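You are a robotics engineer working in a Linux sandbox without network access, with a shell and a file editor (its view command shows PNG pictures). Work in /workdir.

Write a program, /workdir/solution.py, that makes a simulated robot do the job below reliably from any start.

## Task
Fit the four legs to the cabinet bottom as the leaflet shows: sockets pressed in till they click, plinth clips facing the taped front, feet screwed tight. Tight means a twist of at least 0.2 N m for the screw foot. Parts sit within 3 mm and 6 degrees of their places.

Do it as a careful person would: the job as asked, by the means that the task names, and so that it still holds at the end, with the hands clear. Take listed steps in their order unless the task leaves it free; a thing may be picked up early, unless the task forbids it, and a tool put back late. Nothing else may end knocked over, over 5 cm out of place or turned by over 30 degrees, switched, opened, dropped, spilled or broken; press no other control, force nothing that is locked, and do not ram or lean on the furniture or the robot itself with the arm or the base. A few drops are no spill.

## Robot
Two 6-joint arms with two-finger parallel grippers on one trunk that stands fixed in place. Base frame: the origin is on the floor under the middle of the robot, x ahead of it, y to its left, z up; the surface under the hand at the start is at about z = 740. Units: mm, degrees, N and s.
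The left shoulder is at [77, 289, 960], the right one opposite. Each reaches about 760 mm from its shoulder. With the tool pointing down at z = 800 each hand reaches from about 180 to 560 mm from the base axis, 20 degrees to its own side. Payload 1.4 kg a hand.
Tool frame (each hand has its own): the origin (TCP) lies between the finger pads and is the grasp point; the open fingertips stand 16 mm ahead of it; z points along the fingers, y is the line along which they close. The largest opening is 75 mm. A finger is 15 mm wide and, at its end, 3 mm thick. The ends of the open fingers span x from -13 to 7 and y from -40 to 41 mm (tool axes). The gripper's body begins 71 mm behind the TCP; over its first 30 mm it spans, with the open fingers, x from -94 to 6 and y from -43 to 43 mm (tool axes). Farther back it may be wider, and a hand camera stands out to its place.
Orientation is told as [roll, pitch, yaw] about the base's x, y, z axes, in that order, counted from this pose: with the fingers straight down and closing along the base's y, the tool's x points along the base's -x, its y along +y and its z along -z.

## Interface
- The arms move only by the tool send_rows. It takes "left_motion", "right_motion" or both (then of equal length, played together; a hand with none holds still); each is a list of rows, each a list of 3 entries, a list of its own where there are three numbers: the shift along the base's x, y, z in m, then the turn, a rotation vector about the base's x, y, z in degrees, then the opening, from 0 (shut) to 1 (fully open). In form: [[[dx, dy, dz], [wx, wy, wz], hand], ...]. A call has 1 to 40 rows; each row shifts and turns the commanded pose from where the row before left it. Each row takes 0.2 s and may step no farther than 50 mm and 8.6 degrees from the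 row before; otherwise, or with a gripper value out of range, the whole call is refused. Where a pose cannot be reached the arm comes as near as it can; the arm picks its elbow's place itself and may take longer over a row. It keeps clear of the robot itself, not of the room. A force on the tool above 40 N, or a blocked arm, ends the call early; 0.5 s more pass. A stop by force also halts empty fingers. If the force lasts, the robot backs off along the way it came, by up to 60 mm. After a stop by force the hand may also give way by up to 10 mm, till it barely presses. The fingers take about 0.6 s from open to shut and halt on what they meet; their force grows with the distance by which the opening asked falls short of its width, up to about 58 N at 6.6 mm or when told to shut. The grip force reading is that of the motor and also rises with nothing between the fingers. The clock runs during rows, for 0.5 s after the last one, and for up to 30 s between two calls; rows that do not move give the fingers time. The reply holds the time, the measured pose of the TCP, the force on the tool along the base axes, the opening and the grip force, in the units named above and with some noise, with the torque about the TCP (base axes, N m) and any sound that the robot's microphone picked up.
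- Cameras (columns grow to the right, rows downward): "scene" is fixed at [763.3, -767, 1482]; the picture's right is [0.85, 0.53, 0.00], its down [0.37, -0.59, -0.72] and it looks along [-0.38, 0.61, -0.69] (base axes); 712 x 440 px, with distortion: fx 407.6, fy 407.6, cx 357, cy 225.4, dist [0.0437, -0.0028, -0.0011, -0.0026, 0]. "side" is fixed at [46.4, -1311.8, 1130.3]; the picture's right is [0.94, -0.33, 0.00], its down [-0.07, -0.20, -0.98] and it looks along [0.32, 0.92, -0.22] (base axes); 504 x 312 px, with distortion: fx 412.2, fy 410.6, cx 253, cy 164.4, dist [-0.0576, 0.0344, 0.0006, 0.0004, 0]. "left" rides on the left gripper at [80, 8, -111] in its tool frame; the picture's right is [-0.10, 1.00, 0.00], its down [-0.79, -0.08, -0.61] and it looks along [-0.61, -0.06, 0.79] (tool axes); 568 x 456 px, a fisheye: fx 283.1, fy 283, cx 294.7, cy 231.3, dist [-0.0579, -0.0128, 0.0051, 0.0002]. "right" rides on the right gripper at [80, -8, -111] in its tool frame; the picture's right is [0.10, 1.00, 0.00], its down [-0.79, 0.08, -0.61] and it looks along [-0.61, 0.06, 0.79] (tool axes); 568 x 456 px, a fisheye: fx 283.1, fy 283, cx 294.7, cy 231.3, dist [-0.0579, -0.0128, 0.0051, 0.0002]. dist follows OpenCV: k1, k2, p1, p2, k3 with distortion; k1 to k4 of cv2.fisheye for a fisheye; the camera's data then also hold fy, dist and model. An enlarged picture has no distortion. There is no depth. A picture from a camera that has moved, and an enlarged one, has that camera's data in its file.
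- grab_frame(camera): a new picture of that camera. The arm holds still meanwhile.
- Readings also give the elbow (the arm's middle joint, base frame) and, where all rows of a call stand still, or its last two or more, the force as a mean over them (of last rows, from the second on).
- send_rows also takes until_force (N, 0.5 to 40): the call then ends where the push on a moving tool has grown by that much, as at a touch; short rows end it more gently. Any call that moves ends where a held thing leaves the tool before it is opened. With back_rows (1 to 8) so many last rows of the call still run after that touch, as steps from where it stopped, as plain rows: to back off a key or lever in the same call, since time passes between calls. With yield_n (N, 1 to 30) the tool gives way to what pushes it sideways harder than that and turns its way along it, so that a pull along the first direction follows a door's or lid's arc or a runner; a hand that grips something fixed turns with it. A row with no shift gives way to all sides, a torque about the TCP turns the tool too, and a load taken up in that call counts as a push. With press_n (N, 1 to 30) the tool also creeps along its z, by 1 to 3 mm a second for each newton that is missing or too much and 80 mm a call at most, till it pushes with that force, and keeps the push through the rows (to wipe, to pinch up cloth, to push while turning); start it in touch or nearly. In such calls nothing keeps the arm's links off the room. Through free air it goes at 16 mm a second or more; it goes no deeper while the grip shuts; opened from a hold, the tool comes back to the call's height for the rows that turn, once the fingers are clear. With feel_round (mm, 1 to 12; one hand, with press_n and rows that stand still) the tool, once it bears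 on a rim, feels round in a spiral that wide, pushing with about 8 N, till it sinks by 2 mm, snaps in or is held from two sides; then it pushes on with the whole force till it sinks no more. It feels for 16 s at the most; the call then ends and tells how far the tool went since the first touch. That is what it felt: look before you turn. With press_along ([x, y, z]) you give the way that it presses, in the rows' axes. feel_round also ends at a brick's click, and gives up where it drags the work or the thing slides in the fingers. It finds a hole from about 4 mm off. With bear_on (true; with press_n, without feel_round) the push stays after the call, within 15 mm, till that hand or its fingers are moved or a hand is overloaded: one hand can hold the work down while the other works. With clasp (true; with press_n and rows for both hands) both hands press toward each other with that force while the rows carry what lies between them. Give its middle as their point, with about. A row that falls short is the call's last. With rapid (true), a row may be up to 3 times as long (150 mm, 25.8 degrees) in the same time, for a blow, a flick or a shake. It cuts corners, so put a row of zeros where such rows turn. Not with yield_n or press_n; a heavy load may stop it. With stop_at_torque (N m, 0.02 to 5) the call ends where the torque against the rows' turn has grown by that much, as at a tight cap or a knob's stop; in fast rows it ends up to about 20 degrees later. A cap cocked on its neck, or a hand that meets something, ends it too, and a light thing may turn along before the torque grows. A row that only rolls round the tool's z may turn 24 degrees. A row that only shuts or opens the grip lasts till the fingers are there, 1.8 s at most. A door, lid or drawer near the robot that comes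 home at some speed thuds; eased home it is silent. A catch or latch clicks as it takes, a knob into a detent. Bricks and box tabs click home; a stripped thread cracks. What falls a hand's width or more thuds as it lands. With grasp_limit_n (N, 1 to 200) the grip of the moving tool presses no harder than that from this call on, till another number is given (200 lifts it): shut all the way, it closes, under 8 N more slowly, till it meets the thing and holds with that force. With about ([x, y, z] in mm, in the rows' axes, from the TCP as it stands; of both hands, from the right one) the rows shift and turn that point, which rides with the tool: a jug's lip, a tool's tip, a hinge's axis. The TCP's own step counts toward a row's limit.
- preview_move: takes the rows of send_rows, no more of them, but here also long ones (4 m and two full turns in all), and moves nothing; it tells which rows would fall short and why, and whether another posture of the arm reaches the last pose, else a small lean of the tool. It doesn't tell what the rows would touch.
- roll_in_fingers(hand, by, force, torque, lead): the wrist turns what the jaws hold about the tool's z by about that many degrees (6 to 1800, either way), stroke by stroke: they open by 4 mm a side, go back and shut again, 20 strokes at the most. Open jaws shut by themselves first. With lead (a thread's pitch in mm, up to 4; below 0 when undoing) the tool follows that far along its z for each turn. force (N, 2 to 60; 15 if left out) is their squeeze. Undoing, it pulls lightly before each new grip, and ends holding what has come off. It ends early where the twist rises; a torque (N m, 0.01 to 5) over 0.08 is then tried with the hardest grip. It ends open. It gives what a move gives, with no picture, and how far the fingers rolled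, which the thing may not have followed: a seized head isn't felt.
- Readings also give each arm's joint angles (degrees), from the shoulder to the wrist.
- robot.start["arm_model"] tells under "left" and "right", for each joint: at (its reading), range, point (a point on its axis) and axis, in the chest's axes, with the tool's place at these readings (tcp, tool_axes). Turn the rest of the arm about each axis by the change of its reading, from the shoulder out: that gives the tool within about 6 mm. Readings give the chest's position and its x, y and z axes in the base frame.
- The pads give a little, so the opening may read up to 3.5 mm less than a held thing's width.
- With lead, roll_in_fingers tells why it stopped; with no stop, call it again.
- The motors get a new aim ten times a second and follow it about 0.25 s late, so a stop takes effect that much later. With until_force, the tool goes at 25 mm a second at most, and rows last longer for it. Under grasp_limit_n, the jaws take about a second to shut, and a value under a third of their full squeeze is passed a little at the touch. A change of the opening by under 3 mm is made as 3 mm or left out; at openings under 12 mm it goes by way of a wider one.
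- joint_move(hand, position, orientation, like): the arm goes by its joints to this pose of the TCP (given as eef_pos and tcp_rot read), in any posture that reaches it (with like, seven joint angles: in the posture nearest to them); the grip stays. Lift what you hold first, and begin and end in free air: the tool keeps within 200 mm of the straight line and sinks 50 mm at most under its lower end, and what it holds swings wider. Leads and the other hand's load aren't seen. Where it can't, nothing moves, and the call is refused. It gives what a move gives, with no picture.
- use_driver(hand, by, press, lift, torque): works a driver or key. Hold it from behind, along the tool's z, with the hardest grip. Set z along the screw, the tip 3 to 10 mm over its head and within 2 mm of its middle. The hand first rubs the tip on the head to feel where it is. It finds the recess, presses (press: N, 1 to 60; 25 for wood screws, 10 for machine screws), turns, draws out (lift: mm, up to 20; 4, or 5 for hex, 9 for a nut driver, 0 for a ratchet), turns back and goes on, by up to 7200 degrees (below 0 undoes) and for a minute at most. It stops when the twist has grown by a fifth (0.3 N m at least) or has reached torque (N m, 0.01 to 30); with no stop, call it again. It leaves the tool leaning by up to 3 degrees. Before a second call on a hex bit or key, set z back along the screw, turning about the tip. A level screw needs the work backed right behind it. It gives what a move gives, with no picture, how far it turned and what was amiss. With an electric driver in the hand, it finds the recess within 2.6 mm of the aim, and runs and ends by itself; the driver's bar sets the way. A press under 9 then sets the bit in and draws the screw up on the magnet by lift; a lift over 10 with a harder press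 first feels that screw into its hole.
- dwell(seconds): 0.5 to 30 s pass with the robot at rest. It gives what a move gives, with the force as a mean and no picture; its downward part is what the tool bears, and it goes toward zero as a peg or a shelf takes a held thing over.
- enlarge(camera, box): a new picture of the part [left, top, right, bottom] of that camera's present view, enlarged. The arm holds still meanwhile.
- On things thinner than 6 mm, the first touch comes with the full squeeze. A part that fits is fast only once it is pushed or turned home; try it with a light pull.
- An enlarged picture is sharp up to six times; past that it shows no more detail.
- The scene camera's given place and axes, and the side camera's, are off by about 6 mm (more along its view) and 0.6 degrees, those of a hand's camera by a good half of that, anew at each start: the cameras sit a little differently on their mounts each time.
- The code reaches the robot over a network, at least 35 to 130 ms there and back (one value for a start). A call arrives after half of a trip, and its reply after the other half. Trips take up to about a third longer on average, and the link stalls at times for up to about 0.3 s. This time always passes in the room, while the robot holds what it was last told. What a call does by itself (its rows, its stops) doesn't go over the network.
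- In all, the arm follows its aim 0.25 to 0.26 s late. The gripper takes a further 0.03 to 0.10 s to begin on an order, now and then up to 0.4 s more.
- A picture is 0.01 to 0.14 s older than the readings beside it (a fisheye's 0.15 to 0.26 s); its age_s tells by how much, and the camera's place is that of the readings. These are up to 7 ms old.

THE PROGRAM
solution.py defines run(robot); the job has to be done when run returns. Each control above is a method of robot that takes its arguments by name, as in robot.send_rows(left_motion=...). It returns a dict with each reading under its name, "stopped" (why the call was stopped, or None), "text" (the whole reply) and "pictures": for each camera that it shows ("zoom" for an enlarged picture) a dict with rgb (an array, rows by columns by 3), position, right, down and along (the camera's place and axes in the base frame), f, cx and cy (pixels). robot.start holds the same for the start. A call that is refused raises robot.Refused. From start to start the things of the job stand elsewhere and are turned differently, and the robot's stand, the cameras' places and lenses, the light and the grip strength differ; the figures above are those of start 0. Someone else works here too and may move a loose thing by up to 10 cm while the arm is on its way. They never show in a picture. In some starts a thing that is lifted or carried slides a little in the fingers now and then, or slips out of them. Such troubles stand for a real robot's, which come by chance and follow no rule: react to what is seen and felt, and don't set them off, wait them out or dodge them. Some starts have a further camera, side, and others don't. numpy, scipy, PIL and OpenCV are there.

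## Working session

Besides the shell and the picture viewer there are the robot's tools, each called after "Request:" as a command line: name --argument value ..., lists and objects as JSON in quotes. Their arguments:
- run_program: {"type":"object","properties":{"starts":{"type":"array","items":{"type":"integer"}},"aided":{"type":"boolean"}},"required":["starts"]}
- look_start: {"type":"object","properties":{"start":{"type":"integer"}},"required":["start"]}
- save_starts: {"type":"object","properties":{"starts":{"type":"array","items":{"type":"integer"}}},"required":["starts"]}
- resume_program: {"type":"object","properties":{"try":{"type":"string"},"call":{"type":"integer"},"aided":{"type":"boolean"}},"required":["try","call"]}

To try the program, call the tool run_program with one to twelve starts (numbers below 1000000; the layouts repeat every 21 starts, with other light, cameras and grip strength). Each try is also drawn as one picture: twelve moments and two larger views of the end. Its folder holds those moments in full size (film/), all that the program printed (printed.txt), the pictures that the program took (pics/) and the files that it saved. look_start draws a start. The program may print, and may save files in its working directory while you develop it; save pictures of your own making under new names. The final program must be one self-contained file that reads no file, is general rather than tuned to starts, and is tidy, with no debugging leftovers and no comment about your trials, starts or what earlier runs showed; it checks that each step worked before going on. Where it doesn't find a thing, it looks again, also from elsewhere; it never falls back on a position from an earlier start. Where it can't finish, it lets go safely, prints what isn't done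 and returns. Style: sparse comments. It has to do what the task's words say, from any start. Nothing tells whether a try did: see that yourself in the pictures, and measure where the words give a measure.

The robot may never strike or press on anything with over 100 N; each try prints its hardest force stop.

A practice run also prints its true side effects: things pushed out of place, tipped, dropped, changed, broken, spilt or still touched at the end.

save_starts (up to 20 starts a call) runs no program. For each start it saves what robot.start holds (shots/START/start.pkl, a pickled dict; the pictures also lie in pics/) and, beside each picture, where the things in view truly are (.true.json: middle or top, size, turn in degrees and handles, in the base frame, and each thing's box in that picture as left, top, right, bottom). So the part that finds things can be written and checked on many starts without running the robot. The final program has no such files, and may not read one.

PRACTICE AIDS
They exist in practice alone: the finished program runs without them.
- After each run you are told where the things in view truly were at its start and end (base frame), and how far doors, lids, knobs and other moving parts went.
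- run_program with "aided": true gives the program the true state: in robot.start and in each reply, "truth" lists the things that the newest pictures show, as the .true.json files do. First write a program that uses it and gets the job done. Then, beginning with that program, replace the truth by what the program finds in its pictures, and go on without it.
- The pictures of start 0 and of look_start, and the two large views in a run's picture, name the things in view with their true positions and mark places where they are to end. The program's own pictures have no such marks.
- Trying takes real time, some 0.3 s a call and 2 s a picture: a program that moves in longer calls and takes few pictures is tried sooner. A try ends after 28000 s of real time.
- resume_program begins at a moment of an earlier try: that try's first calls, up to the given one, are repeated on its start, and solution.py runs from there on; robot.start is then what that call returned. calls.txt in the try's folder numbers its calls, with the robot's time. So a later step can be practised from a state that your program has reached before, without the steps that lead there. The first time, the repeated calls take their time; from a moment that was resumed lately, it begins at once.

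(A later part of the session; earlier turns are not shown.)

```bash
cd /workdir && cat src/d_arm.py
```

```text
# ---------------------------------------------------------------- the arms

FULL_OPENING = 75.0
FINGERS = {side: finger_shape([side]) for side in (-1, 1)}
PALM = palm_shape()
PANEL = panel_shape()
JOINTS = [0, 1, 3, 4, 5, 6]


class Chain:
    """Kinematics of one arm as its motors tell them."""

    def __init__(self, model, chest):
        self.rest = np.array(model['at'])[JOINTS] * DEG
        self.limits = np.array(model['range'])[JOINTS] * DEG
        self.points = np.array(model['point'])[JOINTS] + chest
        self.axes = unit(np.array(model['axis'])[JOINTS])
        u, _, vt = np.linalg.svd(np.array(model['tool_axes']).T)
        self.tool = frame(np.array(model['tcp']) + chest, u @ vt)
        P, A = self.points, self.axes
        wrist = P[5] + A[5] * ((P[4] - P[5]) @ A[5])
        self.wrist = apply(inv(self.tool), wrist)
        self.base = P[0]
        self.shoulder = (norm((P[1] - P[0])[:2]), P[1][2])
        self.links = (norm(P[2] - P[1]), norm(P[3] - P[2]), norm(wrist - P[3]))
        self.signs, self.zero = np.ones(6), np.zeros(6)
        at_rest = self.solve(self.tool)[0]
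        self.signs = np.sign(np.diag(self.solve(np.array([self.forward(self.rest + 0.01 * e) for e in np.eye(6)]))[0] - at_rest))
        self.zero = self.rest - self.signs * at_rest

    def forward(self, q, joints=False):
        M, points, axes = np.eye(4), [], []
        for p, a, angle in zip(self.points, self.axes, q - self.rest):
            points.append(M[:3, :3] @ p + M[:3, 3])
            axes.append(M[:3, :3] @ a)
            R = rot(a * angle)
            M = M @ frame(p - R @ p, R)
        return (M @ self.tool, np.array(points), np.array(axes)) if joints else M @ self.tool

    def solve(self, M, bend=0.0):
        """Joint angles for a stack of poses, with the elbow bent at least so far, and the reach in mm left unused."""
        x, z = M[..., :3, 0], M[..., :3, 2]
        wrist = M[..., :3, :3] @ self.wrist + M[..., :3, 3]
        d = wrist - self.base
        swing = np.arctan2(d[..., 1], d[..., 0])
        out = np.stack([np.cos(swing), np.sin(swing), 0 * swing], -1)
        across = np.cross(EZ, out)
        pitch = np.arctan2(dot(z, out), z[..., 2]) % (2 * np.pi)
        upper, fore, drop = self.links
        r = dot(d, out) - self.shoulder[0] - drop * np.sin(pitch)
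        h = wrist[..., 2] - self.shoulder[1] - drop * np.cos(pitch)
        span = np.hypot(r, h)
        elbow = np.arccos(np.clip((span ** 2 - upper ** 2 - fore ** 2) / (2 * upper * fore), -1, np.cos(bend)))
        lift = np.arctan2(r, h) - np.arctan2(fore * np.sin(elbow), upper + fore * np.cos(elbow))
        hinge = unit(np.cross(across, z))
        roll = np.arctan2(dot(np.cross(hinge, x), z), dot(hinge, x))
        angles = np.stack([swing, lift, elbow, pitch - lift - elbow, np.arcsin(np.clip(dot(z, across), -1, 1)), roll], -1)
        return self.zero + self.signs * angles, upper + fore - span


class Arm:
    """One arm with its camera. Poses are true ones, through a calibration against the panel."""

    SPREADS = np.r_[30, 30, 8, np.array([1.0, 1.0, 5.0]) * DEG,            # base
                    0.8, 0.8, 0.8, np.full(3, 0.5 * DEG),                  # camera
                    np.array([0.1, 1.5, 1.5, 4, 3, 5]) * DEG,              # joint zeros
                    np.array([0.08, 0.08, 0.5, 0.5]) * DEG,                # sag per N m
                    np.array([0.04, 0.05, 0.05]) * DEG, 1.5, 1.5, 1.5]     # play, link lengths
    PLAY = np.array([0.14, 0.05, 0.05]) * DEG
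    STIFFNESS = np.array([80.0, 80, 80, 10, 10, 10])
    FRICTION = np.array([0.13, 0.2, 0.2, 0.24, 0.28, 0.2]) * DEG
    LOADED_FRICTION = np.array([0, 0.4, 0, 0, 0, 0]) * DEG                 # more, with the upper arm level
    LOOSE_JOINTS = [0, 4, 5]
    MARGINS = np.array([3, 3, 3, 2.5, 12, 4]) * DEG
    MOST_WRIST_TORQUE = 2.4

    def __init__(self, link, name):
        self.link, self.name = link, name
        self.side = 1 if name == 'left' else -1
        self.chain = Chain(link.reply['arm_model'][name], np.array(link.reply['chest position']))
        self.camera = inv(self.reading()) @ camera_pose(link.reply['pictures'][name])
        self.errors, self.sights, self.gain = np.zeros(len(self.SPREADS)), [], np.ones(3)
        self.q = self.aim = self.command = self.chain.solve(self.reading())[0]
        self.heading, self.play = np.zeros(6), np.zeros(3)
        self.rows, self.trail = [], []
        self.opening = FULL_OPENING
        self.load = self.grasp = None

    def reading(self):
        reply = self.link.reply
        R = Rotation.from_euler('xyz', reply[self.name + '_tcp_rot'], degrees=True).as_matrix()
        return frame(reply[self.name + '_eef_pos'], R @ TOOL_DOWN)

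    def width(self):
        return self.link.reply[self.name + '_gripper_width']

    def twist(self):
        """The torque with which the work resists a clockwise turn."""
        return self.link.reply[self.name + '_ft_torque'][2]

    def track(self, q):
        self.play = self.play_after(q)
        self.q = q

    def play_after(self, q):
        return np.clip(self.play + (q - self.q)[self.LOOSE_JOINTS] / self.PLAY, -1, 1)

    def true_camera(self, reading, play, errors=None):
        e = self.errors if errors is None else errors
        q = self.chain.solve(reading)[0]
        M, P, A = self.chain.forward(q, True)
        weights = np.array([14, 10, 8, 9]) / 1000
        centres = np.array([(P[1] + P[2]) / 2, (P[2] + P[3]) / 2, (P[3] + P[4]) / 2, apply(M, (-30, 0, -110))])
        moments = [A[j] @ np.cross(weights[j - 1:] @ (centres[j - 1:] - P[j]), -EZ) for j in range(1, 5)]
        q = q + e[12:18]
        q[1:5] += e[18:22] * (moments - np.array([10, 5, 0, 0]))
        q[self.LOOSE_JOINTS] += (e[22:25] - self.PLAY) * play
        stretch = frame(e[25:28] @ unit(P[2:5] - P[1:4]))
        C = stretch @ self.chain.forward(q) @ inv(M) @ reading @ self.camera @ frame(e[6:9], rot(e[9:12]))
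        return self.base_error(e) @ C

    @staticmethod
    def base_error(e):
        middle = np.array([450, 0, PANEL_Z])
        return frame(middle + e[:3], rot(e[3:6])) @ frame(-middle)

    def pose(self):
        return self.true_camera(self.reading(), self.play) @ inv(self.camera)

    def reading_for(self, M, play=None):
        """What the motors have to read for the tool to be truly at M."""
        reading = self.chain.forward(self.joints_for(M)[0])
        for _ in range(3):
            now = self.play_after(self.chain.solve(reading)[0]) if play is None else play
            reading = nudge(reading, offset(self.true_camera(reading, now) @ inv(self.camera), M))
        return reading

    def joints_for(self, M):
        """Joint readings for a stack of true poses, and how far in mm each is from the arm's limits."""
        e = self.errors
        flange = inv(self.base_error(e)) @ M @ self.camera @ inv(self.camera @ frame(e[6:9], rot(e[9:12])))
        q, spare = self.chain.solve(flange, 15 * DEG)
        q = q - e[12:18]
        room = np.minimum(q - self.chain.limits[:, 0], self.chain.limits[:, 1] - q) - self.MARGINS
        return q, np.minimum(spare - 6, 2 * room.min(-1) / DEG)

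    def pose_at(self, q):
        e = self.errors
        return (self.base_error(e) @ self.chain.forward(q + e[12:18]) @ self.camera @ frame(e[6:9], rot(e[9:12]))
                @ inv(self.camera))

    def within_reach(self, M):
        q, room = self.joints_for(M)
        return M if room > 0 else self.pose_at(q)

    def held(self):
        """The load's pose in tool axes."""
        return self.camera @ self.load.pose

    def carrying(self, pose):
        """The tool's pose that brings the load to this one."""
        return pose @ inv(self.held())

    def misfit(self):
        return np.median([norm(offset(self.true_camera(reading, play), C)[:3]) for reading, play, C, _ in self.sights])

    def calibrate(self, view, information):
        """Takes in where the camera truly was for this view."""
        spread = np.linalg.inv(information) + np.linalg.inv(slack(0.25, 0.25, 0.05, 0.05))
        self.sights.append((view.reading, view.play, view.pose, np.linalg.cholesky(np.linalg.inv(spread)).T))

        def misses(x):
            return np.concatenate([L @ offset(self.true_camera(reading, play, x * self.SPREADS), C)
                                   for reading, play, C, L in self.sights])

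        x = self.errors / self.SPREADS
        for _ in range(2):
            r = misses(x)
            J = np.array([misses(x + 1e-3 * e) - r for e in np.eye(len(x))]).T * 1e3
            weight = np.ones(len(r))
            for _ in range(4):
                step = -np.linalg.solve(J.T @ (weight[:, None] * J) + np.eye(len(x)), J.T @ (weight * r) + x)
                weight = np.repeat(1 / (1 + ((r + J @ step).reshape(-1, 6) ** 2).mean(1) / 9), 6)
            x = x + step
        self.errors = x * self.SPREADS

    def find_fingers(self, views):
        """Corrects the camera's place on the hand from how the open fingers show."""
        hand = Body(finger_shape((-1, 1), FULL_OPENING), inv(self.camera))
        for view in views:
            view.riders = [hand, Body(PALM, hand.pose)]
        fit(views, [hand], {hand: slack(6, 8, 0.05, 0.05)}, reach=8)
        self.camera = inv(hand.pose)
        for view in views:
            view.riders = self.riders()

    def riders(self):
        back = inv(self.camera)
        bodies = [Body(FINGERS[side], back @ frame((0, side * self.width() / 2, 0))) for side in (-1, 1)]
        return bodies + [Body(PALM, back)] + ([self.load] if self.load else [])

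    def look(self, points=None, margin=10):
        """A new view: the whole picture, or the part with these points enlarged."""
        pose = self.true_camera(self.reading(), self.play)
        if points is None:
            picture = self.link.call('grab_frame', camera=self.name)['pictures'][self.name]
        else:
            whole = self.link.whole[self.name]
            uv = whole.pixels(apply(inv(pose), points))
            half = min(max(np.ptp(uv, axis=0).max() / 2 + margin, 48), 150)
            middle = np.clip((uv.min(0) + uv.max(0)) / 2, half, whole.size - half - 1)
            corners = np.rint(np.r_[middle - half, middle + half]).astype(int)
            picture = self.link.call('enlarge', camera=self.name, box=corners.tolist())['pictures']['zoom']
        view = View(picture, pose, self.gain, self.riders())
        view.reading, view.play = self.reading(), self.play
        return view

    def queue(self, commands, wait=0):
        """Adds rows that command these joint angles, then rows that stand still. Nothing moves before send."""
        steps = []
        for q in commands:
            q = np.clip(q, *self.chain.limits.T)
            step = offset(self.chain.forward(self.command), self.chain.forward(q))
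            count = int(max(norm(step[:3]) / 48, norm(step[3:]) / (8.4 * DEG))) + 1
            steps += [step / count] * count
            self.command = q
            self.trail.append(q)
        self.rows += [[(step[:3] / 1000).tolist(), (step[3:] / DEG).tolist(), self.opening / FULL_OPENING]
                      for step in steps + [np.zeros(6)] * wait]
        return self

    def send(self, wait=1, free=True, **options):
        """Plays the queued rows and tells whether they were stopped; free means that they end touching nothing."""
        rows, trail, stopped = self.queue([], wait).rows, self.trail, None
        self.rows, self.trail = [], []
        while rows and not stopped:
            stopped = self.link.call('send_rows', **{self.name + '_motion': rows[:40]}, **options)['stopped']
            rows = rows[40:]
        self.aim = self.chain.solve(self.reading())[0]
        if len(trail) > 2:
            self.track(self.aim - (trail[-1] - trail[-3]))
        self.track(self.aim)
        if stopped:
            self.heading = np.zeros(6)
        if stopped or free:
            self.command = self.q + self.lag()
        if self.load and self.width() < self.grasp.width - 12:
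            pose, self.load = self.pose() @ self.held(), None
            raise Lost('it slipped out of the fingers', pose)
        if stopped and free:
            raise Trouble(stopped)
        return bool(stopped)

    def lag(self):
        """How far friction keeps each joint behind its command."""
        return self.heading * (self.FRICTION + self.LOADED_FRICTION * abs(np.sin(self.aim[1])))

    def follow(self, path, force=None, point=None, twist=0.0):
        """Queues these joint readings, leading each joint by its friction and by what a force and a twist take."""
        for q in path:
            self.heading, self.aim = np.clip(self.heading + (q - self.aim) / (0.08 * DEG), -1, 1), q
            self.queue([q + self.lag() + (0 if force is None else self.lead(q, force, point, twist))])
        return self

    def sweep(self, path):
        """Queues a smooth move through a list of joint readings."""
        path = np.array([self.aim, *path])
        dense = np.vstack([np.linspace(a, b, 3, endpoint=False) for a, b in zip(path, path[1:])] + [path[-1:]])
        poses = [self.chain.forward(q) for q in dense]
        gaps = [offset(a, b) for a, b in zip(poses, poses[1:])]
        length = np.r_[0, np.cumsum([max(norm(g[:3]) / 42, norm(g[3:]) / (7.6 * DEG), 1e-6) for g in gaps])]
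        count = int(length[-1] + 2.6)
        speed = np.minimum(1, np.minimum(np.arange(count) + 1, count - np.arange(count)) / 2.5)
        marks = np.cumsum(speed) / speed.sum() * length[-1]
        return self.follow(np.array([np.interp(marks, length, column) for column in dense.T]).T)

    def glide(self, M, speed=12.0):
        """Queues a straight move of the tool to M, at about speed mm a row."""
        start = self.chain.forward(self.aim)
        step = offset(start, self.reading_for(self.within_reach(M)))
        count = int(max(norm(step[:3]) / speed, norm(step[3:]) / (5 * DEG))) + 1
        return self.follow(self.chain.solve(np.array([nudge(start, step * (i + 1) / count) for i in range(count)]))[0])

    def jacobian(self, q, point):
        """How a point of the tool moves, and the tool turns, with each joint."""
        M, P, A = self.chain.forward(q, True)
        return np.c_[np.cross(A, apply(M, point) - P), A].T

    def settle(self, M, point=(0, 0, 0), within=0.8, tries=4):
        """Corrects until this point of the tool is where M has it."""
        for _ in range(tries):
            now = self.pose()
            miss, twist = apply(M, point) - apply(now, point), offset(now, M)[3:]
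            straight = norm(twist) < 0.8 * DEG
            if norm(miss[:2]) < within and abs(miss[2]) < 1.5 and straight:
                return
            J = self.jacobian(self.q, point)
            step = np.r_[np.linalg.solve(J[:3, :3], miss), 0, 0, 0] if straight else np.linalg.solve(J, np.r_[miss, twist])
            step[abs(step) * np.linalg.norm(J[:3] + 100 * J[3:], axis=0) < 0.25] = 0
            self.follow([self.q + step * min(1, 3 * DEG / (abs(step).max() + 1e-9))]).send(2)

    def lead(self, q, force, point, twist=0.0):
        """How far the joints must be led for this point of the tool to push with a force (N) and a twist (N m).

        Where that would be too much for the wrist, the push is slanted toward the fingers' line.
        """
        J = self.jacobian(q, point)
        lever, force = J[:3, 3] / 1000, np.array(force, float)
        excess = lever @ force - np.clip(lever @ force, -self.MOST_WRIST_TORQUE, self.MOST_WRIST_TORQUE)
        force[:2] -= excess * lever[:2] / (lever[:2] @ lever[:2] + 1e-9)
        return J.T @ np.r_[force / 1000, 0, 0, twist] / self.STIFFNESS

    def bear(self, force, point=(0, 0, 0), twist=0.0, rows=3):
        """Queues a push from where the tool stands."""
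        goal = self.aim + self.lag() + self.lead(self.aim, force, point, twist)
        return self.queue(np.linspace(self.command, goal, rows + 1)[1:])

    def relax(self):
        self.heading = np.zeros(6)
        return self.bear((0, 0, 0), rows=1 + int(abs(self.command - self.aim).max() / (3 * DEG)))

    def grip(self, width):
        self.opening = width
        return self.queue([], 2)


class Link:
    """The robot, with its newest readings and the sounds heard."""

    def __init__(self, robot):
        self.robot, self.reply, self.heard = robot, robot.start, ''
        self.whole = {name: View(robot.start['pictures'][name], np.eye(4)) for name in HANDS}

    def call(self, name, **arguments):
        try:
            reply = getattr(self.robot, name)(**arguments)
        except self.robot.Refused as refusal:
            raise Trouble(f'{name} was refused: {refusal}') from refusal
        if 'left_eef_pos' in reply:
            self.reply = reply
        self.heard += str(reply.get('heard') or '')
        return reply


# ---------------------------------------------------------------- the panel

def white_gain(rgb):
    white = np.median(rgb.reshape(-1, 3), 0) + 1e-3
    return white[1] / white


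def plan_view(view, colour, points, bodies=()):
    """How well the colour fits at each of a grid of points; nan where it can't be seen."""
    uv, seen = view.project(points)
    values = view.likeness(view.colours(uv), colour)
    seen &= view.colours(uv).max(-1) > 6
    seen[seen] = ~view.hidden(points[seen], bodies, grow=2)
    return np.where(seen, values, np.nan)


def find_panel(view, near=(450, 0), within=220):
    """The panel's rough pose: a white rectangle with yellow tape along one short side."""
    cell = 5.0
    xs, ys = np.arange(100, 900, cell), np.arange(-450, 450, cell)
    grid = np.stack([*np.meshgrid(xs, ys), np.full((len(ys), len(xs)), PANEL_Z)], -1)
    yellow = np.nan_to_num(plan_view(view, 'yellow', grid)).astype(np.float32)
    white = np.nan_to_num(plan_view(view, 'white', grid) + yellow - 0.5).astype(np.float32)
    patch = np.stack(np.meshgrid(*[np.arange(-48, 49) * cell] * 2), -1)
    best, allowed = (0, None), np.hypot(xs - near[0], ys[:, None] - near[1]) < within
    for yaw, size in itertools.product(np.arange(0, 360, 4) * DEG, (0.92, 1.0, 1.08)):
        x, y = np.moveaxis(patch @ rot(EZ * yaw)[:2, :2] / size, -1, 0)
        out = np.maximum(abs(x) - 132, abs(y) - 150)
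        outline = (out < 0) * (0.3 + 0.7 * (out > -25)) - 1.0 * ((out > 3) & (out < 25))
        tape = 3.0 * ((abs(x) < 55) & (abs(y + 132) < 18))
        score = allowed * (cv2.filter2D(white, -1, np.float32(outline)) + cv2.filter2D(yellow, -1, np.float32(tape)))
        row, column = np.unravel_index(score.argmax(), score.shape)
        if score[row, column] > best[0]:
            best = (score[row, column], level(xs[column], ys[row], PANEL_Z, yaw))
    if best[1] is None:
        raise Trouble('the panel does not show')
    return best[1]


def sight_panel(view, panel, others=(), rough=False):
    """Corrects the view's pose from the panel's edges; returns the share found and the information."""
    start, best = view.pose, (0, view.pose, None)
    for reach in ((40, 20, 60) if rough else (0, 15, 40)):
        view.pose = start
        if reach:
            fit([view], [panel], {view: slack(12, 12, 4, 4)}, others, reach, 2.5)
        information = fit([view], [panel], {view: slack(15, 15, 5, 5)}, others, 6)
        share = rate([view], panel, others)[0]
        if share > best[0]:
            best = (share, view.pose, information[view])
        if best[0] > 0.8:
            break
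    view.pose = best[1]
    return best[0], best[2]


def panel_poses(arm, panel, count, clear):
    """Postures, as unlike each other as may be, from which the camera sees most of the panel."""
    rng = np.random.default_rng(0)
    middle = panel.pose[:3, 3]
    marks = apply(panel.pose, PANEL.points[::6])
    probe, options = arm.link.whole[arm.name], []
    probe.riders = arm.riders()
    for _ in range(1500):
        p = middle + rng.uniform((-220, -160, 130), (80, 160, 210)) + EY * arm.side * 70
        M = tool_pose(p, rng.uniform(-130, 130) * DEG, rng.uniform(-25, 55) * DEG) @ turn(EX, rng.uniform(-12, 12) * DEG)
        q, room = arm.joints_for(M)
        probe.pose = M @ arm.camera
        if room < 8 or probe.pose[2, 3] < PANEL_Z + 150 or p[0] < 300 or arm.side * p[1] < -40 or not clear(M):
            continue
        uv, seen = probe.project(marks)
        if (seen & (uv[:, 1] > 15) & ~probe.hidden(marks, ())).mean() > 0.7:
            options.append(q)
    chosen = [arm.q]
    while options and len(chosen) <= count:
        gaps = np.linalg.norm((np.array(options)[:, None] - chosen) * (0.7, 1, 1, 1, 1, 0.6), axis=2).min(1)
        chosen.append(options.pop(int(gaps.argmax())))
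    tour = [chosen.pop(0)]
    while chosen:
        tour.append(chosen.pop(int(np.argmin([abs(q - tour[-1]).max() for q in chosen]))))
    return tour[1:]
```

```bash
cd /workdir && cat src/e_find.py src/f_plan.py
```

```text
# ---------------------------------------------------------------- finding the parts

class Kind:
    """A sort of part: its shape, how many turns about z look alike (0: all), and the ways it can rest."""

    def __init__(self, name, shape, count, fold, sure, rests):
        self.name, self.shape, self.count, self.fold, self.sure = name, shape, count, fold, sure
        self.rests = [self.resting(rot(EY * pitch * DEG) @ rot(EZ * spin * DEG)) for pitch, spin in rests]
        self.filling = shape.filling(4)
        self.hull = Shape()
        self.hull.solid(shape.corners)
        self.hull.done()

    def resting(self, R):
        corners = self.shape.corners @ R.T
        return frame((*-(R @ self.shape.centre)[:2], -corners[:, 2].min()), R)

    def yaws(self, rest, step):
        if abs(rest[2, 2]) < 0.99 or self.fold == 1:
            return np.arange(0, 360, step) * DEG
        return np.arange(0, 180, step) * DEG if self.fold == 2 else [0.0]


SOCKET = Kind('socket', socket_shape(), 4, 2, 0.78, [(0, 0), (23.3, 0), (180, 0), (104.5, 0), (112, 90)])
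TUBE = Kind('tube', tube_shape(), 4, 6, 0.6, [(0, 0), (90, 0), (180, 0)])
CLIP = Kind('clip', clip_shape(), 2, 1, 0.66, [(0, 0), (90, 90), (90, -90), (90, 0)])
FOOT = Kind('foot', foot_shape(), 4, 0, 0.7, [(0, 0), (73.8, 0), (180, 0)])
KINDS = (SOCKET, TUBE, CLIP, FOOT)


class Part(Body):
    def __init__(self, kind, pose):
        super().__init__(kind.shape, pose)
        self.kind, self.home = kind, False

    def middle(self):
        return apply(self.pose, self.shape.centre)

    def corners(self):
        return apply(self.pose, self.shape.corners)


def open_pixels(view):
    """Where the picture shows the scene, rather than the hand or the lens's rim."""
    mask = cv2.erode(np.uint8(view.rgb.max(2) > 5), np.ones((3, 3))) | 0
    rows, columns = np.indices(mask.shape)
    mask[np.hypot(columns - view.centre[0], rows - view.centre[1]) < 0.9 * view.focal[0]] = 1
    for body in view.riders:
        for piece in body.shape.pieces:
            points = np.linspace(piece[:, None], piece[None], 5).reshape(-1, 3)
            outline = cv2.convexHull(np.int32(view.pixels(apply(body.pose, points))))
            cv2.fillConvexPoly(mask, outline, 0)
            cv2.polylines(mask, [outline], True, 0, 5)
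    return mask


class Carving:
    """How much each cell above a stretch of table shows in the colour of a part, in all views that have it."""

    CELL = 5.0
    COLOURS = ('black', 'grey', 'orange')

    def __init__(self, views, low, high):
        self.origin = np.array([*low, TABLE_Z + 3])
        axes = [np.arange(a, b, self.CELL, dtype=np.float32) for a, b in zip(self.origin, (*high, TABLE_Z + 125))]
        grid = np.stack(np.meshgrid(*axes, indexing='ij'), -1)
        sums = np.zeros((*grid.shape[:3], 5), np.float32)
        for view in views:
            uv, seen = view.project(grid.reshape(len(grid), -1, 3))
            layers = np.stack([view.likeness(view.rgb, colour) for colour in self.COLOURS], -1)
            layers = np.dstack([layers, layers.max(2)]).astype(np.float32)
            weight = seen * view.colours(uv, np.float32(open_pixels(view)))
            sums += np.dstack([view.colours(uv, layers) * weight[..., None], weight]).reshape(sums.shape)
        solid = ramp(sums[..., 3] / (sums[..., 4] + 0.15), 0.55, 0.88) * ramp(sums[..., 4], 1.2, 2)
        self.cells = {colour: solid * ramp(sums[..., i] / (sums[..., 3] + 1e-3), 0.3, 0.65)
                      for i, colour in enumerate(self.COLOURS)}

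    def guesses(self, kind):
        """Places where a part of this kind may lie, as (score, poses to try there)."""
        cells = self.cells[kind.shape.colour]
        padded = np.pad(cells, ((14, 14), (14, 14), (0, 8)))
        spots = np.argwhere(cv2.blur(cells[:, :, :9].sum(2), (5, 5))[::2, ::2] > 1) * 2
        around = np.stack(np.meshgrid(*[np.arange(-12, 13) * 6.0] * 2, np.arange(3, 110, 6.0)), -1).reshape(-1, 3)
        heights = (TABLE_Z, BOARD_Z, PANEL_Z)

        def mean(points, M):
            steps = np.rint((apply(M, points) - self.origin * EZ) / self.CELL + (14, 14, 0)).astype(int).clip(0)
            index = np.ravel_multi_index(steps.T, padded.shape) + (spots @ np.array(padded.strides[:2]) // 4)[:, None]
            return padded.ravel()[index].mean(1)

        tables = []
        for rest in kind.rests:
            gap = kind.hull.distance(apply(inv(rest), around))
            inner, outer = apply(rest, kind.filling), around[(gap > 5) & (gap < 12)]
            inner, outer = inner[::len(inner) // 150 + 1], outer[::len(outer) // 150 + 1]
            tables.append(np.array([[mean(inner, M) - 0.6 * mean(outer, M) for M in (level(0, 0, z, yaw) for z in heights)]
                                    for yaw in kind.yaws(rest, 20)]))
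        places, left = [], np.max([table.max((0, 1)) for table in tables], 0)
        while len(left) and left.max() > 0.3 and len(places) < kind.count + 6:
            near, options = np.linalg.norm(spots - spots[left.argmax()], axis=1) * self.CELL, []
            for rest, table in zip(kind.rests, tables):
                table, yaws = table * (near < 16), np.array(kind.yaws(rest, 20))
                for rank in range(4):
                    i, j, k = np.unravel_index(table.argmax(), table.shape)
                    if table[i, j, k] > left.max() - 0.15:
                        pose = level(*(self.origin[:2] + spots[k] * self.CELL), heights[j], yaws[i]) @ rest
                        options.append((table[i, j, k] + 0.1 * (rest is kind.rests[0]) - 0.03 * rank, pose))
                    table[abs(wrap(yaws - yaws[i])) < 50 * DEG] = 0
            places.append((left.max(), [pose for _, pose in sorted(options, key=lambda option: -option[0])]))
            left[near < 35] = 0
        return places


def look_alikes(kind, pose):
    """Poses that a rough sighting can't tell from this one."""
    if kind is TUBE:
        ends = [np.eye(4), frame((0, 0, 96), rot(EX * np.pi))]
        return [pose @ end @ turn(EZ, spin * DEG) for end in ends for spin in (0, 20, 40)]
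    if kind is SOCKET and abs(pose[2, 2]) > 0.5:
        return [pose @ turn(EZ, spin * DEG) for spin in (0, 60, 120)]
    return [pose]


def nearest_views(views, point, count=3):
    marks = point + np.r_[circle(30, 0, 4), [(0, 0, 0), (0, 0, 25)]]

    def worth(view):
        seen, away = view.project(marks)[1] & ~view.hidden(marks, ()), view.pose[:3, 3] - point
        return seen.mean() ** 2 * (0.5 + unit(away)[2]) / norm(away)

    return sorted(views, key=worth)[-count:]


def best_fit(views, kind, poses, others, reach, enough=1.0):
    """Fits a part from each of these poses in turn, till one shows well enough; returns the best as (share, part)."""
    kept, results = [view.pose for view in views], []
    for pose in poses:
        part = Part(kind, pose)
        if reach > 4:
            fit(views, [part], {part: slack(reach, 6, 5, 25)}, others, reach, 2)
        loose = {view: slack(1, 1, 0.15, 0.15) for view in views if len(views) > 1}
        fit(views, [part], {part: slack_along(part.pose[:3, :3], (4, 4, 4), (5, 5, 12)), **loose}, others, 3, 0.6)
        results.append((*rate(views, part, others), part))
        for view, old in zip(views, kept):
            view.pose = old
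        if results[-1][0] > enough:
            break
    share, _, part = max(results, key=lambda result: result[1])
    return share, part


def overlap(a, b):
    return (b.kind.hull.distance(apply(inv(b.pose) @ a.pose, a.kind.filling)) < 0).mean() > 0.15


def find_parts(views, low, high, wanted, known, others):
    """Parts on a stretch of table beside the known ones; wanted tells how many of each kind at most."""
    carving, found = Carving(views, low, high), []
    places = sorted([(score, kind, poses) for kind in wanted if wanted[kind] > 0 for score, poses in carving.guesses(kind)],
                    key=lambda place: -place[0])

    def lacking(kind):
        return sum(part.kind is kind for part in found) < wanted[kind]

    def take(part, near):
        share, part = best_fit(near, part.kind, look_alikes(part.kind, part.pose), others + known + found, 3)
        if (lacking(part.kind) and share > 0.5 and TABLE_Z - 8 < part.corners()[:, 2].min() < PANEL_Z + 14
                and not any(overlap(part, other) for other in known + found)):
            found.append(part)

    for tries in (slice(0, 2), slice(0, 12)):
        doubtful = []
        for score, kind, poses in places:
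            middle = Part(kind, poses[0]).middle()
            if lacking(kind) and not any(norm(middle - part.middle()) < 32 for part in known + found):
                near = nearest_views(views, middle)
                share, part = best_fit(near, kind, poses[tries if score > 0.5 else slice(1)], others + known + found, 10, kind.sure)
                if share > kind.sure:
                    take(part, near)
                elif share > 0.4:
                    doubtful.append((share, part, near))
    for _, part, near in sorted(doubtful, key=lambda sighting: -sighting[0]):
        take(part, near)
    return found


class LeafletFinder:
    """Finds the lower edge of the leaflet, which stands beyond the panel, in the views that it is shown."""

    CELL = 4.0
    AHEAD, ASIDE = np.arange(100, 440, CELL), np.arange(-480, 480, CELL)

    def __init__(self, panel):
        self.facing = level(*panel.pose[:2, 3], TABLE_Z, wrap(yaw_of(panel.pose), np.pi / 2))
        self.grid = apply(self.facing, np.stack(np.broadcast_arrays(self.AHEAD, self.ASIDE[:, None], 0), -1))
        self.white = self.seen = 0

    def add(self, view):
        white = plan_view(view, 'white', self.grid)
        self.white, self.seen = self.white + np.nan_to_num(white), self.seen + np.isfinite(white)

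    def nearest_pose(self):
        return self.facing @ level(175, 0, 0)

    def pose(self):
        """The middle of the edge, with x pointing away from the leaflet's face."""
        white = np.float32(self.white / (self.seen + 0.5))
        patch = np.stack(np.meshgrid(*[np.arange(-62, 63) * self.CELL] * 2), -1)
        best = (-np.inf, None)
        for yaw in np.arange(-36, 37, 1.5) * DEG:
            x, y = np.moveaxis(patch @ rot(EZ * yaw)[:2, :2], -1, 0)
            strip = (abs(x) < 16) * np.where((x > 0) & (abs(y) < 210), 1, -1.0 * (abs(y) < 240))
            score = cv2.filter2D(white, -1, np.float32(strip), borderType=cv2.BORDER_CONSTANT) * (self.AHEAD > 165)
            row, column = np.unravel_index(score.argmax(), score.shape)
            if score[row, column] > best[0]:
                best = (score[row, column], self.facing @ level(self.AHEAD[column], self.ASIDE[row], 0, yaw))
        return best[1]

# ---------------------------------------------------------------- grasps and plans

FINGER_POINTS = np.array([(x, y, z + 1.1) for z, edge, *faces in FINGER_SECTIONS[1:] for y in faces
                          for x in np.linspace(edge, 6, int((6 - edge) / 24) + 2)])
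BODY_POINTS = np.array([*itertools.product(np.linspace(-98, 9, 5), np.linspace(-47, 47, 5), (-60,)),
                        *itertools.product((-98, -45, 9), (-47, 0, 47), (-90,)),
                        *itertools.product((15, 40, 62), (-16, 16), (-108,)),
                        *((x, y, z) for x, z in ((70, -120), (90, -102), (106, -124), (85, -139)) for y in (-23, 0, 23)),
                        *(circle(34, -170, 6) - 44 * EX)])
HOVER = 45.0
NEVER = 1e6
STEP_COST = 10.0


def hand_points(opening):
    """Points on the outside of the hand, in tool axes."""
    finger = FINGER_POINTS + EY * opening / 2
    return np.vstack([finger, finger * (1, -1, 1), BODY_POINTS])


class Grasp:
    """The tool's pose in a part's frame; only a final grasp leaves the part free to be fitted."""

    def __init__(self, pose, width, opening, final=True, cost=0.0):
        self.pose, self.width, self.opening, self.final, self.cost = pose, width, opening, final, cost
        self.points = apply(pose, hand_points(opening))

    def moved(self, pose):
        return Grasp(pose, self.width, self.opening, self.final, self.cost)


def hold(point, heading, tilt, pad=(-3, 0, 0)):
    """The tool's pose that lays this spot of the pads beside a point of the part."""
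    return tool_pose(point, heading * DEG, tilt * DEG) @ frame(-np.array(pad, float))


def tip_depth(tilt):
    """How far the fingertips reach under the point they hold."""
    points = apply(hold((0, 0, 0), 0, tilt), FINGER_POINTS)
    return -points[abs(points[:, 0]) < 40, 2].min()


def all_grasps(kind):
    """For round parts only one line of closing is listed, as they may be taken at any spin."""
    upright, steep = np.arange(-50, 61, 5), np.r_[-140:-55:5, 60:141:5]
    grasps = []

    def add(width, opening, headings, tilts, point, final=True, cost=0.0, **options):
        for heading, tilt in itertools.product(headings, tilts):
            where = point(tilt) if callable(point) else point
            grasps.append(Grasp(hold(where, heading, tilt, **options), width, opening, final, cost))

    if kind is SOCKET:
        add(38.1, 56, range(30, 360, 60), np.r_[-50:101:5], lambda tilt: (0, 0, 7 + tip_depth(tilt)))
        add(38.1, 56, range(30, 360, 60), np.r_[37:91:3], (0, 0, 22), cost=1.0, pad=(-1, 0, 7))
        add(52, 68, (90, 270), range(-180, 180, 10), (0, 0, 3), False, 2)
        add(66, 75, (0, 180), range(-180, 180, 10), (0, 0, 3), False, 4)
    elif kind is TUBE:
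        # The hexagon has to show in the camera.
        add(32, 56, [0], upright[upright >= 10], (0, 0, 62))
        add(32, 56, [0], upright[upright < 10], (0, 0, 62), cost=2)
        add(32, 56, [0], np.r_[35:66:5], (0, 0, 60), cost=0.3, pad=(-1, 0, 5))
        add(32, 56, [0], np.r_[-55:-30:5], (0, 0, 60), cost=2, pad=(-1, 0, 5))
        add(32, 56, [0], steep, (0, 0, 46), False, 0.5, pad=(-1, 0, 5))
    elif kind is CLIP:
        add(41.4, 60, (70, 90, 110, 250, 270, 290), upright, lambda tilt: (0, 0, 4 + tip_depth(tilt)))
        add(49.8, 68, (0, 180), upright, lambda tilt: (0, -7, 4 + tip_depth(tilt)), cost=1.5)
        add(41.4, 60, (90, 270), steep, (0, 0, 10), False, 1)
        add(49.8, 68, (0, 180), steep, (0, -7, 10), False, 2)
    else:
        add(57.2, 75, [0], upright, (0, 0, 41))
        add(57.2, 75, [0], steep, (0, 0, 39), False, 0.5)
        add(37.4, 60, [0], np.r_[-180:-119:10, 120:171:10], (0, 0, 8), False, 1)

    def clear(grasp):
        inside = apply(inv(grasp.pose), kind.filling)
        fingers = min(FINGERS[side].distance(inside - EY * side * grasp.width / 2).min() for side in (-1, 1))
        return fingers > -0.5 and PALM.distance(inside).min() > 4

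    return [grasp for grasp in grasps if clear(grasp)]


GRASPS = {kind: all_grasps(kind) for kind in KINDS}
SEAT_Z = {SOCKET: 0.0, TUBE: 4.0, CLIP: 27.5, FOOT: 82.0}
ENTRY = {SOCKET: 10.0, TUBE: 23.5, CLIP: 72.5, FOOT: 18.0}      # heights over the seat at the first touch
FIRST_TWIST = 40 * DEG


def is_round(kind):
    return kind in (TUBE, FOOT)


def seats(kind, leg, panel):
    """The poses in which a part is fitted at a leg."""
    count = kind.fold or 24
    return np.array([panel.pose @ level(*leg, SEAT_Z[kind], 2 * np.pi * i / count) for i in range(count)])


class Bench:
    """What is known of the things on the table."""

    def __init__(self):
        self.panel = self.leaflet = None
        self.loose, self.fitted = [], {}

    def parts(self, *but):
        return [part for part in [*self.loose, *self.fitted.values()] if part not in but]

    def bodies(self, *but):
        return [self.panel] + self.parts(*but)

    def missing(self, kind):
        return kind.count - sum(part.kind is kind for part in self.parts())

    def whereabouts(self, kind):
        """Where a part of this kind is likeliest to lie."""
        return next((part for part in self.loose if part.kind is kind), self.panel).pose

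    def on_panel(self):
        return [part for part in self.parts() if (abs(apply(inv(self.panel.pose), part.middle())[:2]) < (132, 150)).all()]

    def move_panel(self, pose):
        """Takes what is on the panel along, and tells how far its corners go."""
        change, corners = pose @ inv(self.panel.pose), apply(self.panel.pose, PANEL.corners)
        for body in [*self.on_panel(), self.panel]:
            body.pose = change @ body.pose
        return np.linalg.norm(apply(change, corners) - corners, axis=1).max()

    def seat_of(self, part, leg):
        """Of the poses that a part may have at this leg, the one nearest to its own."""
        return min(seats(part.kind, leg, self.panel), key=lambda seat: norm(seat[:3, :3] - part.pose[:3, :3]))

    def miss(self, part, leg):
        """How far a part is from its seat: sideways, upward, in lean and in yaw."""
        step = offset(self.seat_of(part, leg), part.pose)
        return np.array([norm(step[:2]), step[2], lean_of(part.pose) / DEG, abs(step[5]) / DEG])

    def away_from(self, pose):
        """The parts that aren't on the upright line through this pose."""
        return [part for part in self.parts() if norm(part.pose[:2, 3] - pose[:2, 3]) > 10]


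class Relief:
    """A height map of what stands on the table, grown sideways by a margin."""

    CELL = 3.0
    ORIGIN = np.array([-60.0, -810.0])
    GRID = np.stack(np.meshgrid(np.arange(-60, 960, CELL), np.arange(-810, 810, CELL), indexing='ij'), -1).astype(np.float32)

    def __init__(self, bench, parts, margin=5, ground=None, floor=PANEL_Z + 1):
        x, y = np.moveaxis(self.GRID, -1, 0)
        heights = np.full(x.shape, floor, np.float32)
        if ground is not None:
            heights[np.hypot(x - ground[0], y - ground[1]) < 80] = min(ground[2], floor)
        if bench.panel and floor < PANEL_Z + 2:
            across, along = self.local(bench.panel.pose)
            heights[(abs(across) < 132) & (abs(along) < 150)] = PANEL_Z
        if bench.leaflet is not None:
            ahead, aside = self.local(bench.leaflet)
            heights = np.where(abs(aside) < 216, np.maximum(heights, np.minimum(TABLE_Z + 1.8 * (ahead + 6), 1010)), heights)
        # The robot's beam and shoulders.
        heights[x < 175] = 880
        heights[np.hypot(x - 60, abs(y) - 300) < 70] = 1300
        for part in parts:
            points = apply(part.pose, np.r_[part.kind.filling, part.shape.points])
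            np.maximum.at(heights, self.cells(points), points[:, 2])
        size = 2 * round(margin / self.CELL) + 1
        self.heights = cv2.dilate(np.float32(heights), cv2.getStructuringElement(cv2.MORPH_ELLIPSE, (size, size)))

    def local(self, pose):
        x, y = self.GRID[:, 0, 0, None] - pose[0, 3], self.GRID[0, :, 1] - pose[1, 3]
        return x * pose[0, 0] + y * pose[1, 0], x * pose[0, 1] + y * pose[1, 1]

    def cells(self, points):
        index = np.rint((points[..., :2] - self.ORIGIN) / self.CELL).astype(int)
        return index[..., 0].clip(0, self.GRID.shape[0] - 1), index[..., 1].clip(0, self.GRID.shape[1] - 1)

    def clearance(self, points):
        """How high the lowest of each set of points is over what lies under it."""
        return (points[..., 2] - self.heights[self.cells(points)]).min(-1)


def grasp_costs(arm, poses, grasps, relief, rise=15):
    """The cost of each grasp at each pose of a part, with the hand coming straight down; NEVER where it can't be."""
    costs = np.full((len(poses), len(grasps)), NEVER, np.float32)
    holds, points = np.array([grasp.pose for grasp in grasps]), np.array([grasp.points for grasp in grasps], np.float32)
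    batch = 12000 // len(grasps) + 1
    for first in range(0, len(poses), batch):
        tools = poses[first:first + batch, None] @ holds
        rows, columns = np.nonzero((tools[..., 2, 2] < -0.45) & (abs(tools[..., 2, 1]) < 0.5))
        tools = tools[rows, columns]
        room = np.minimum(arm.joints_for(tools)[1], arm.joints_for(frame(EZ * rise) @ tools)[1])
        rows, columns, tools, room = (each[room > 0] for each in (rows + first, columns, tools, room))
        M = np.float32(poses[rows])
        gap = relief.clearance(points[columns] @ M[:, :3, :3].transpose(0, 2, 1) + M[:, None, :3, 3])
        lean, roll = np.arccos(-tools[:, 2, 2].clip(-1, 1)), abs(tools[:, 2, 1])
        cost = 40 / (room + 8) + 4 / (gap.clip(0, 12) + 0.5) + 1.5 * lean ** 2 + 3 * roll
        costs[rows, columns] = np.where(gap > 1.5, cost, NEVER)
    return costs


def spun(kind, pose, grasps):
    """Every way to take a part at this pose, each with the number of the listed grasp that it is a turned copy of."""
    if not is_round(kind):
        return list(enumerate(grasps))
    first = np.arctan2(pose[2, 1], pose[2, 0]) if abs(pose[2, 2]) < 0.95 else 0.0
    return [(i, grasp.moved(turn(EZ, first + spin) @ grasp.pose))
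            for spin in np.arange(0, 360, 15) * DEG for i, grasp in enumerate(grasps)]


class Planner:
    """Finds the cheapest way to bring a part of one kind to a leg, by way of set-downs on the panel if need be.

    As a last resort a part is set down in the attitude of one of the given poses, and left to settle.
    """

    def __init__(self, arms, bench, kind, attitudes=()):
        self.arms, self.bench, self.panel, self.kind = arms, bench, bench.panel, kind
        self.grasps = GRASPS[kind]
        self.rests = [(rest, True) for rest in kind.rests[kind is SOCKET:2 if kind is TUBE else None]]
        self.rests += [(kind.resting(pose[:3, :3]), False) for pose in attitudes if not is_round(kind)]
        self.relief = self.stations = self.groups = self.steady = self.table = None
        self.onwards = {}

    def at_seat(self, arm, leg, grasps):
        """The cost of fitting with each grasp, and the seat that it takes."""
        kind, poses = self.kind, seats(self.kind, leg, self.panel)
        relief = Relief(self.bench, self.bench.away_from(poses[0]))
        costs = grasp_costs(arm, poses, grasps, relief, ENTRY[kind] + 12)
        if kind is FOOT:
            costs = np.maximum(costs, grasp_costs(arm, poses @ turn(EZ, -FIRST_TWIST), grasps, relief, ENTRY[kind]))
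        if kind is SOCKET:
            costs += 6 * (1 + (poses[:, None] @ np.array([grasp.pose for grasp in grasps]))[..., 2, 2])
        return costs.min(0) + [0 if grasp.final else NEVER for grasp in grasps], poses[costs.argmin(0)]

    def lay_out(self):
        """Lists the free places on the panel with every way to rest there, and what each grasp costs at each."""
        self.relief, stations, groups, steadies = Relief(self.bench, self.bench.parts()), [], [], []
        around = Relief(self.bench, self.bench.parts(), 14)
        for place in itertools.product((-90, -45, 0, 45, 90), (-105, -52, 0, 52, 105)):
            holes = np.linalg.norm(np.array(LEGS) - place, axis=1).min()
            for rest, steady in self.rests:
                upright = abs(rest[2, 2]) > 0.99
                spins = np.arange(0, 360, 15 if upright and is_round(self.kind) else 360 if self.kind is CLIP else 180) * DEG
                for yaw in [0.0] if is_round(self.kind) and upright else np.arange(0, 360, 15) * DEG:
                    pose = self.panel.pose @ level(*place, 0, yaw) @ rest
                    points = apply(pose, self.kind.filling[::5])
                    if holes > 40 and around.heights[around.cells(points)].max() < PANEL_Z + 2:
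                        groups += [len(stations)] * len(spins)
                        steadies += [steady] * len(spins)
                        stations += [pose @ turn(EZ, spin) for spin in spins]
        self.stations, self.groups = np.array(stations).reshape(-1, 4, 4), np.array(groups, int)
        self.steady = np.array(steadies, bool)
        own = np.array([grasp.cost for grasp in self.grasps])
        self.table = {arm: grasp_costs(arm, self.stations, self.grasps, self.relief) + own for arm in self.arms}

    def onward(self, leg):
        """What the rest of the way costs from each station, and from each grasp by way of a station."""
        if leg in self.onwards:
            return self.onwards[leg]
        if self.table is None:
            self.lay_out()
        copies = spun(self.kind, np.eye(4), self.grasps)
        held = {arm: np.full(len(self.grasps), NEVER) for arm in self.arms}
        for arm in self.arms:
            np.minimum.at(held[arm], [i for i, _ in copies], self.at_seat(arm, leg, [grasp for _, grasp in copies])[0])
        for _ in range(4):
            costs = np.min([(self.table[arm] + held[arm]).min(1) for arm in self.arms], 0)
            best = np.full(len(costs), NEVER)
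            np.minimum.at(best, self.groups, costs)
            rest = best[self.groups] + STEP_COST + 3 * (abs(self.stations[:, 2, 2]) < 0.7) + 25 * ~self.steady
            by_station = {arm: (self.table[arm] + rest[:, None]).min(0, initial=NEVER) for arm in self.arms}
            held = {arm: np.minimum(held[arm], by_station[arm]) for arm in self.arms}
        self.onwards[leg] = rest, by_station
        return rest, by_station

    def ways(self, part, leg, obstacles):
        """(cost, arm, grasp) for each way to pick the part up for this leg."""
        copies = spun(self.kind, part.pose, self.grasps)
        relief = Relief(self.bench, obstacles, ground=(*part.middle()[:2], part.corners()[:, 2].min()))
        options = []
        for arm in self.arms:
            costs = grasp_costs(arm, part.pose[None], [grasp for _, grasp in copies], relief)[0]
            usable = [(cost + grasp.cost, i, grasp) for cost, (i, grasp) in zip(costs, copies) if cost < NEVER]
            if usable:
                direct = self.at_seat(arm, leg, [grasp for *_, grasp in usable])[0]
                options += [(arm, *each, fitting) for each, fitting in zip(usable, direct)]
        if options and min(cost + fitting for _, cost, _, _, fitting in options) > 1.2 * STEP_COST:
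            by_station = self.onward(leg)[1]
            options = [(arm, cost, i, grasp, min(fitting, by_station[arm][i])) for arm, cost, i, grasp, fitting in options]
        return [(cost + rest, arm, grasp) for arm, cost, _, grasp, rest in options if cost + rest < NEVER]

    def destination(self, arm, grasp, leg):
        """Where to put a held part: (its pose there, whether that is the seat, whether it will stay so), or None."""
        (direct,), (seat,) = self.at_seat(arm, leg, [grasp])
        if direct < STEP_COST:
            return seat, True, True
        rest = self.onward(leg)[0]
        spin = np.arctan2(-grasp.pose[0, 1], grasp.pose[1, 1]) if is_round(self.kind) else 0.0
        poses = self.stations @ turn(EZ, -spin)
        costs = grasp_costs(arm, poses, [grasp], self.relief)[:, 0] + rest
        if min(direct, costs.min(initial=NEVER)) >= NEVER:
            return None
        if direct <= costs.min(initial=NEVER):
            return seat, True, True
        return poses[costs.argmin()], False, self.steady[costs.argmin()]

    def stroke(self, seat, preferred):
        """How to turn a foot far in one go: (arm, grasp, first yaw, last yaw), the yaws counted from the seat's."""
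        step = 5 * DEG
        poses = np.array([raised(seat, -4) @ turn(EZ, step * i) for i in range(72)])
        grasps = [grasp for grasp in self.grasps if grasp.final]
        relief, options = Relief(self.bench, self.bench.away_from(seat), 9), []
        leans = np.array([1 + grasp.pose[2, 2] for grasp in grasps])
        for arm in self.arms:
            costs = grasp_costs(arm, poses, grasps, relief, 30)
            for most, bonus in ((3.5, 10), (NEVER, 0)):
                runs = np.zeros(len(grasps))
                for i in range(144):
                    runs = (runs + 1) * (costs[i % 72] < most)
                    merits = np.minimum(runs, 40) + bonus + 4 * (arm is preferred) - 8 * leans
                    j = np.where(runs > 4, merits, -NEVER).argmax()
                    if runs[j] > 4:
                        options.append((merits[j], arm, grasps[j], step * i, step * (i - min(runs[j], 46) + 2)))
        if not options:
            raise Trouble('no room to turn the foot')
        return max(options, key=lambda option: option[0])[1:]
```

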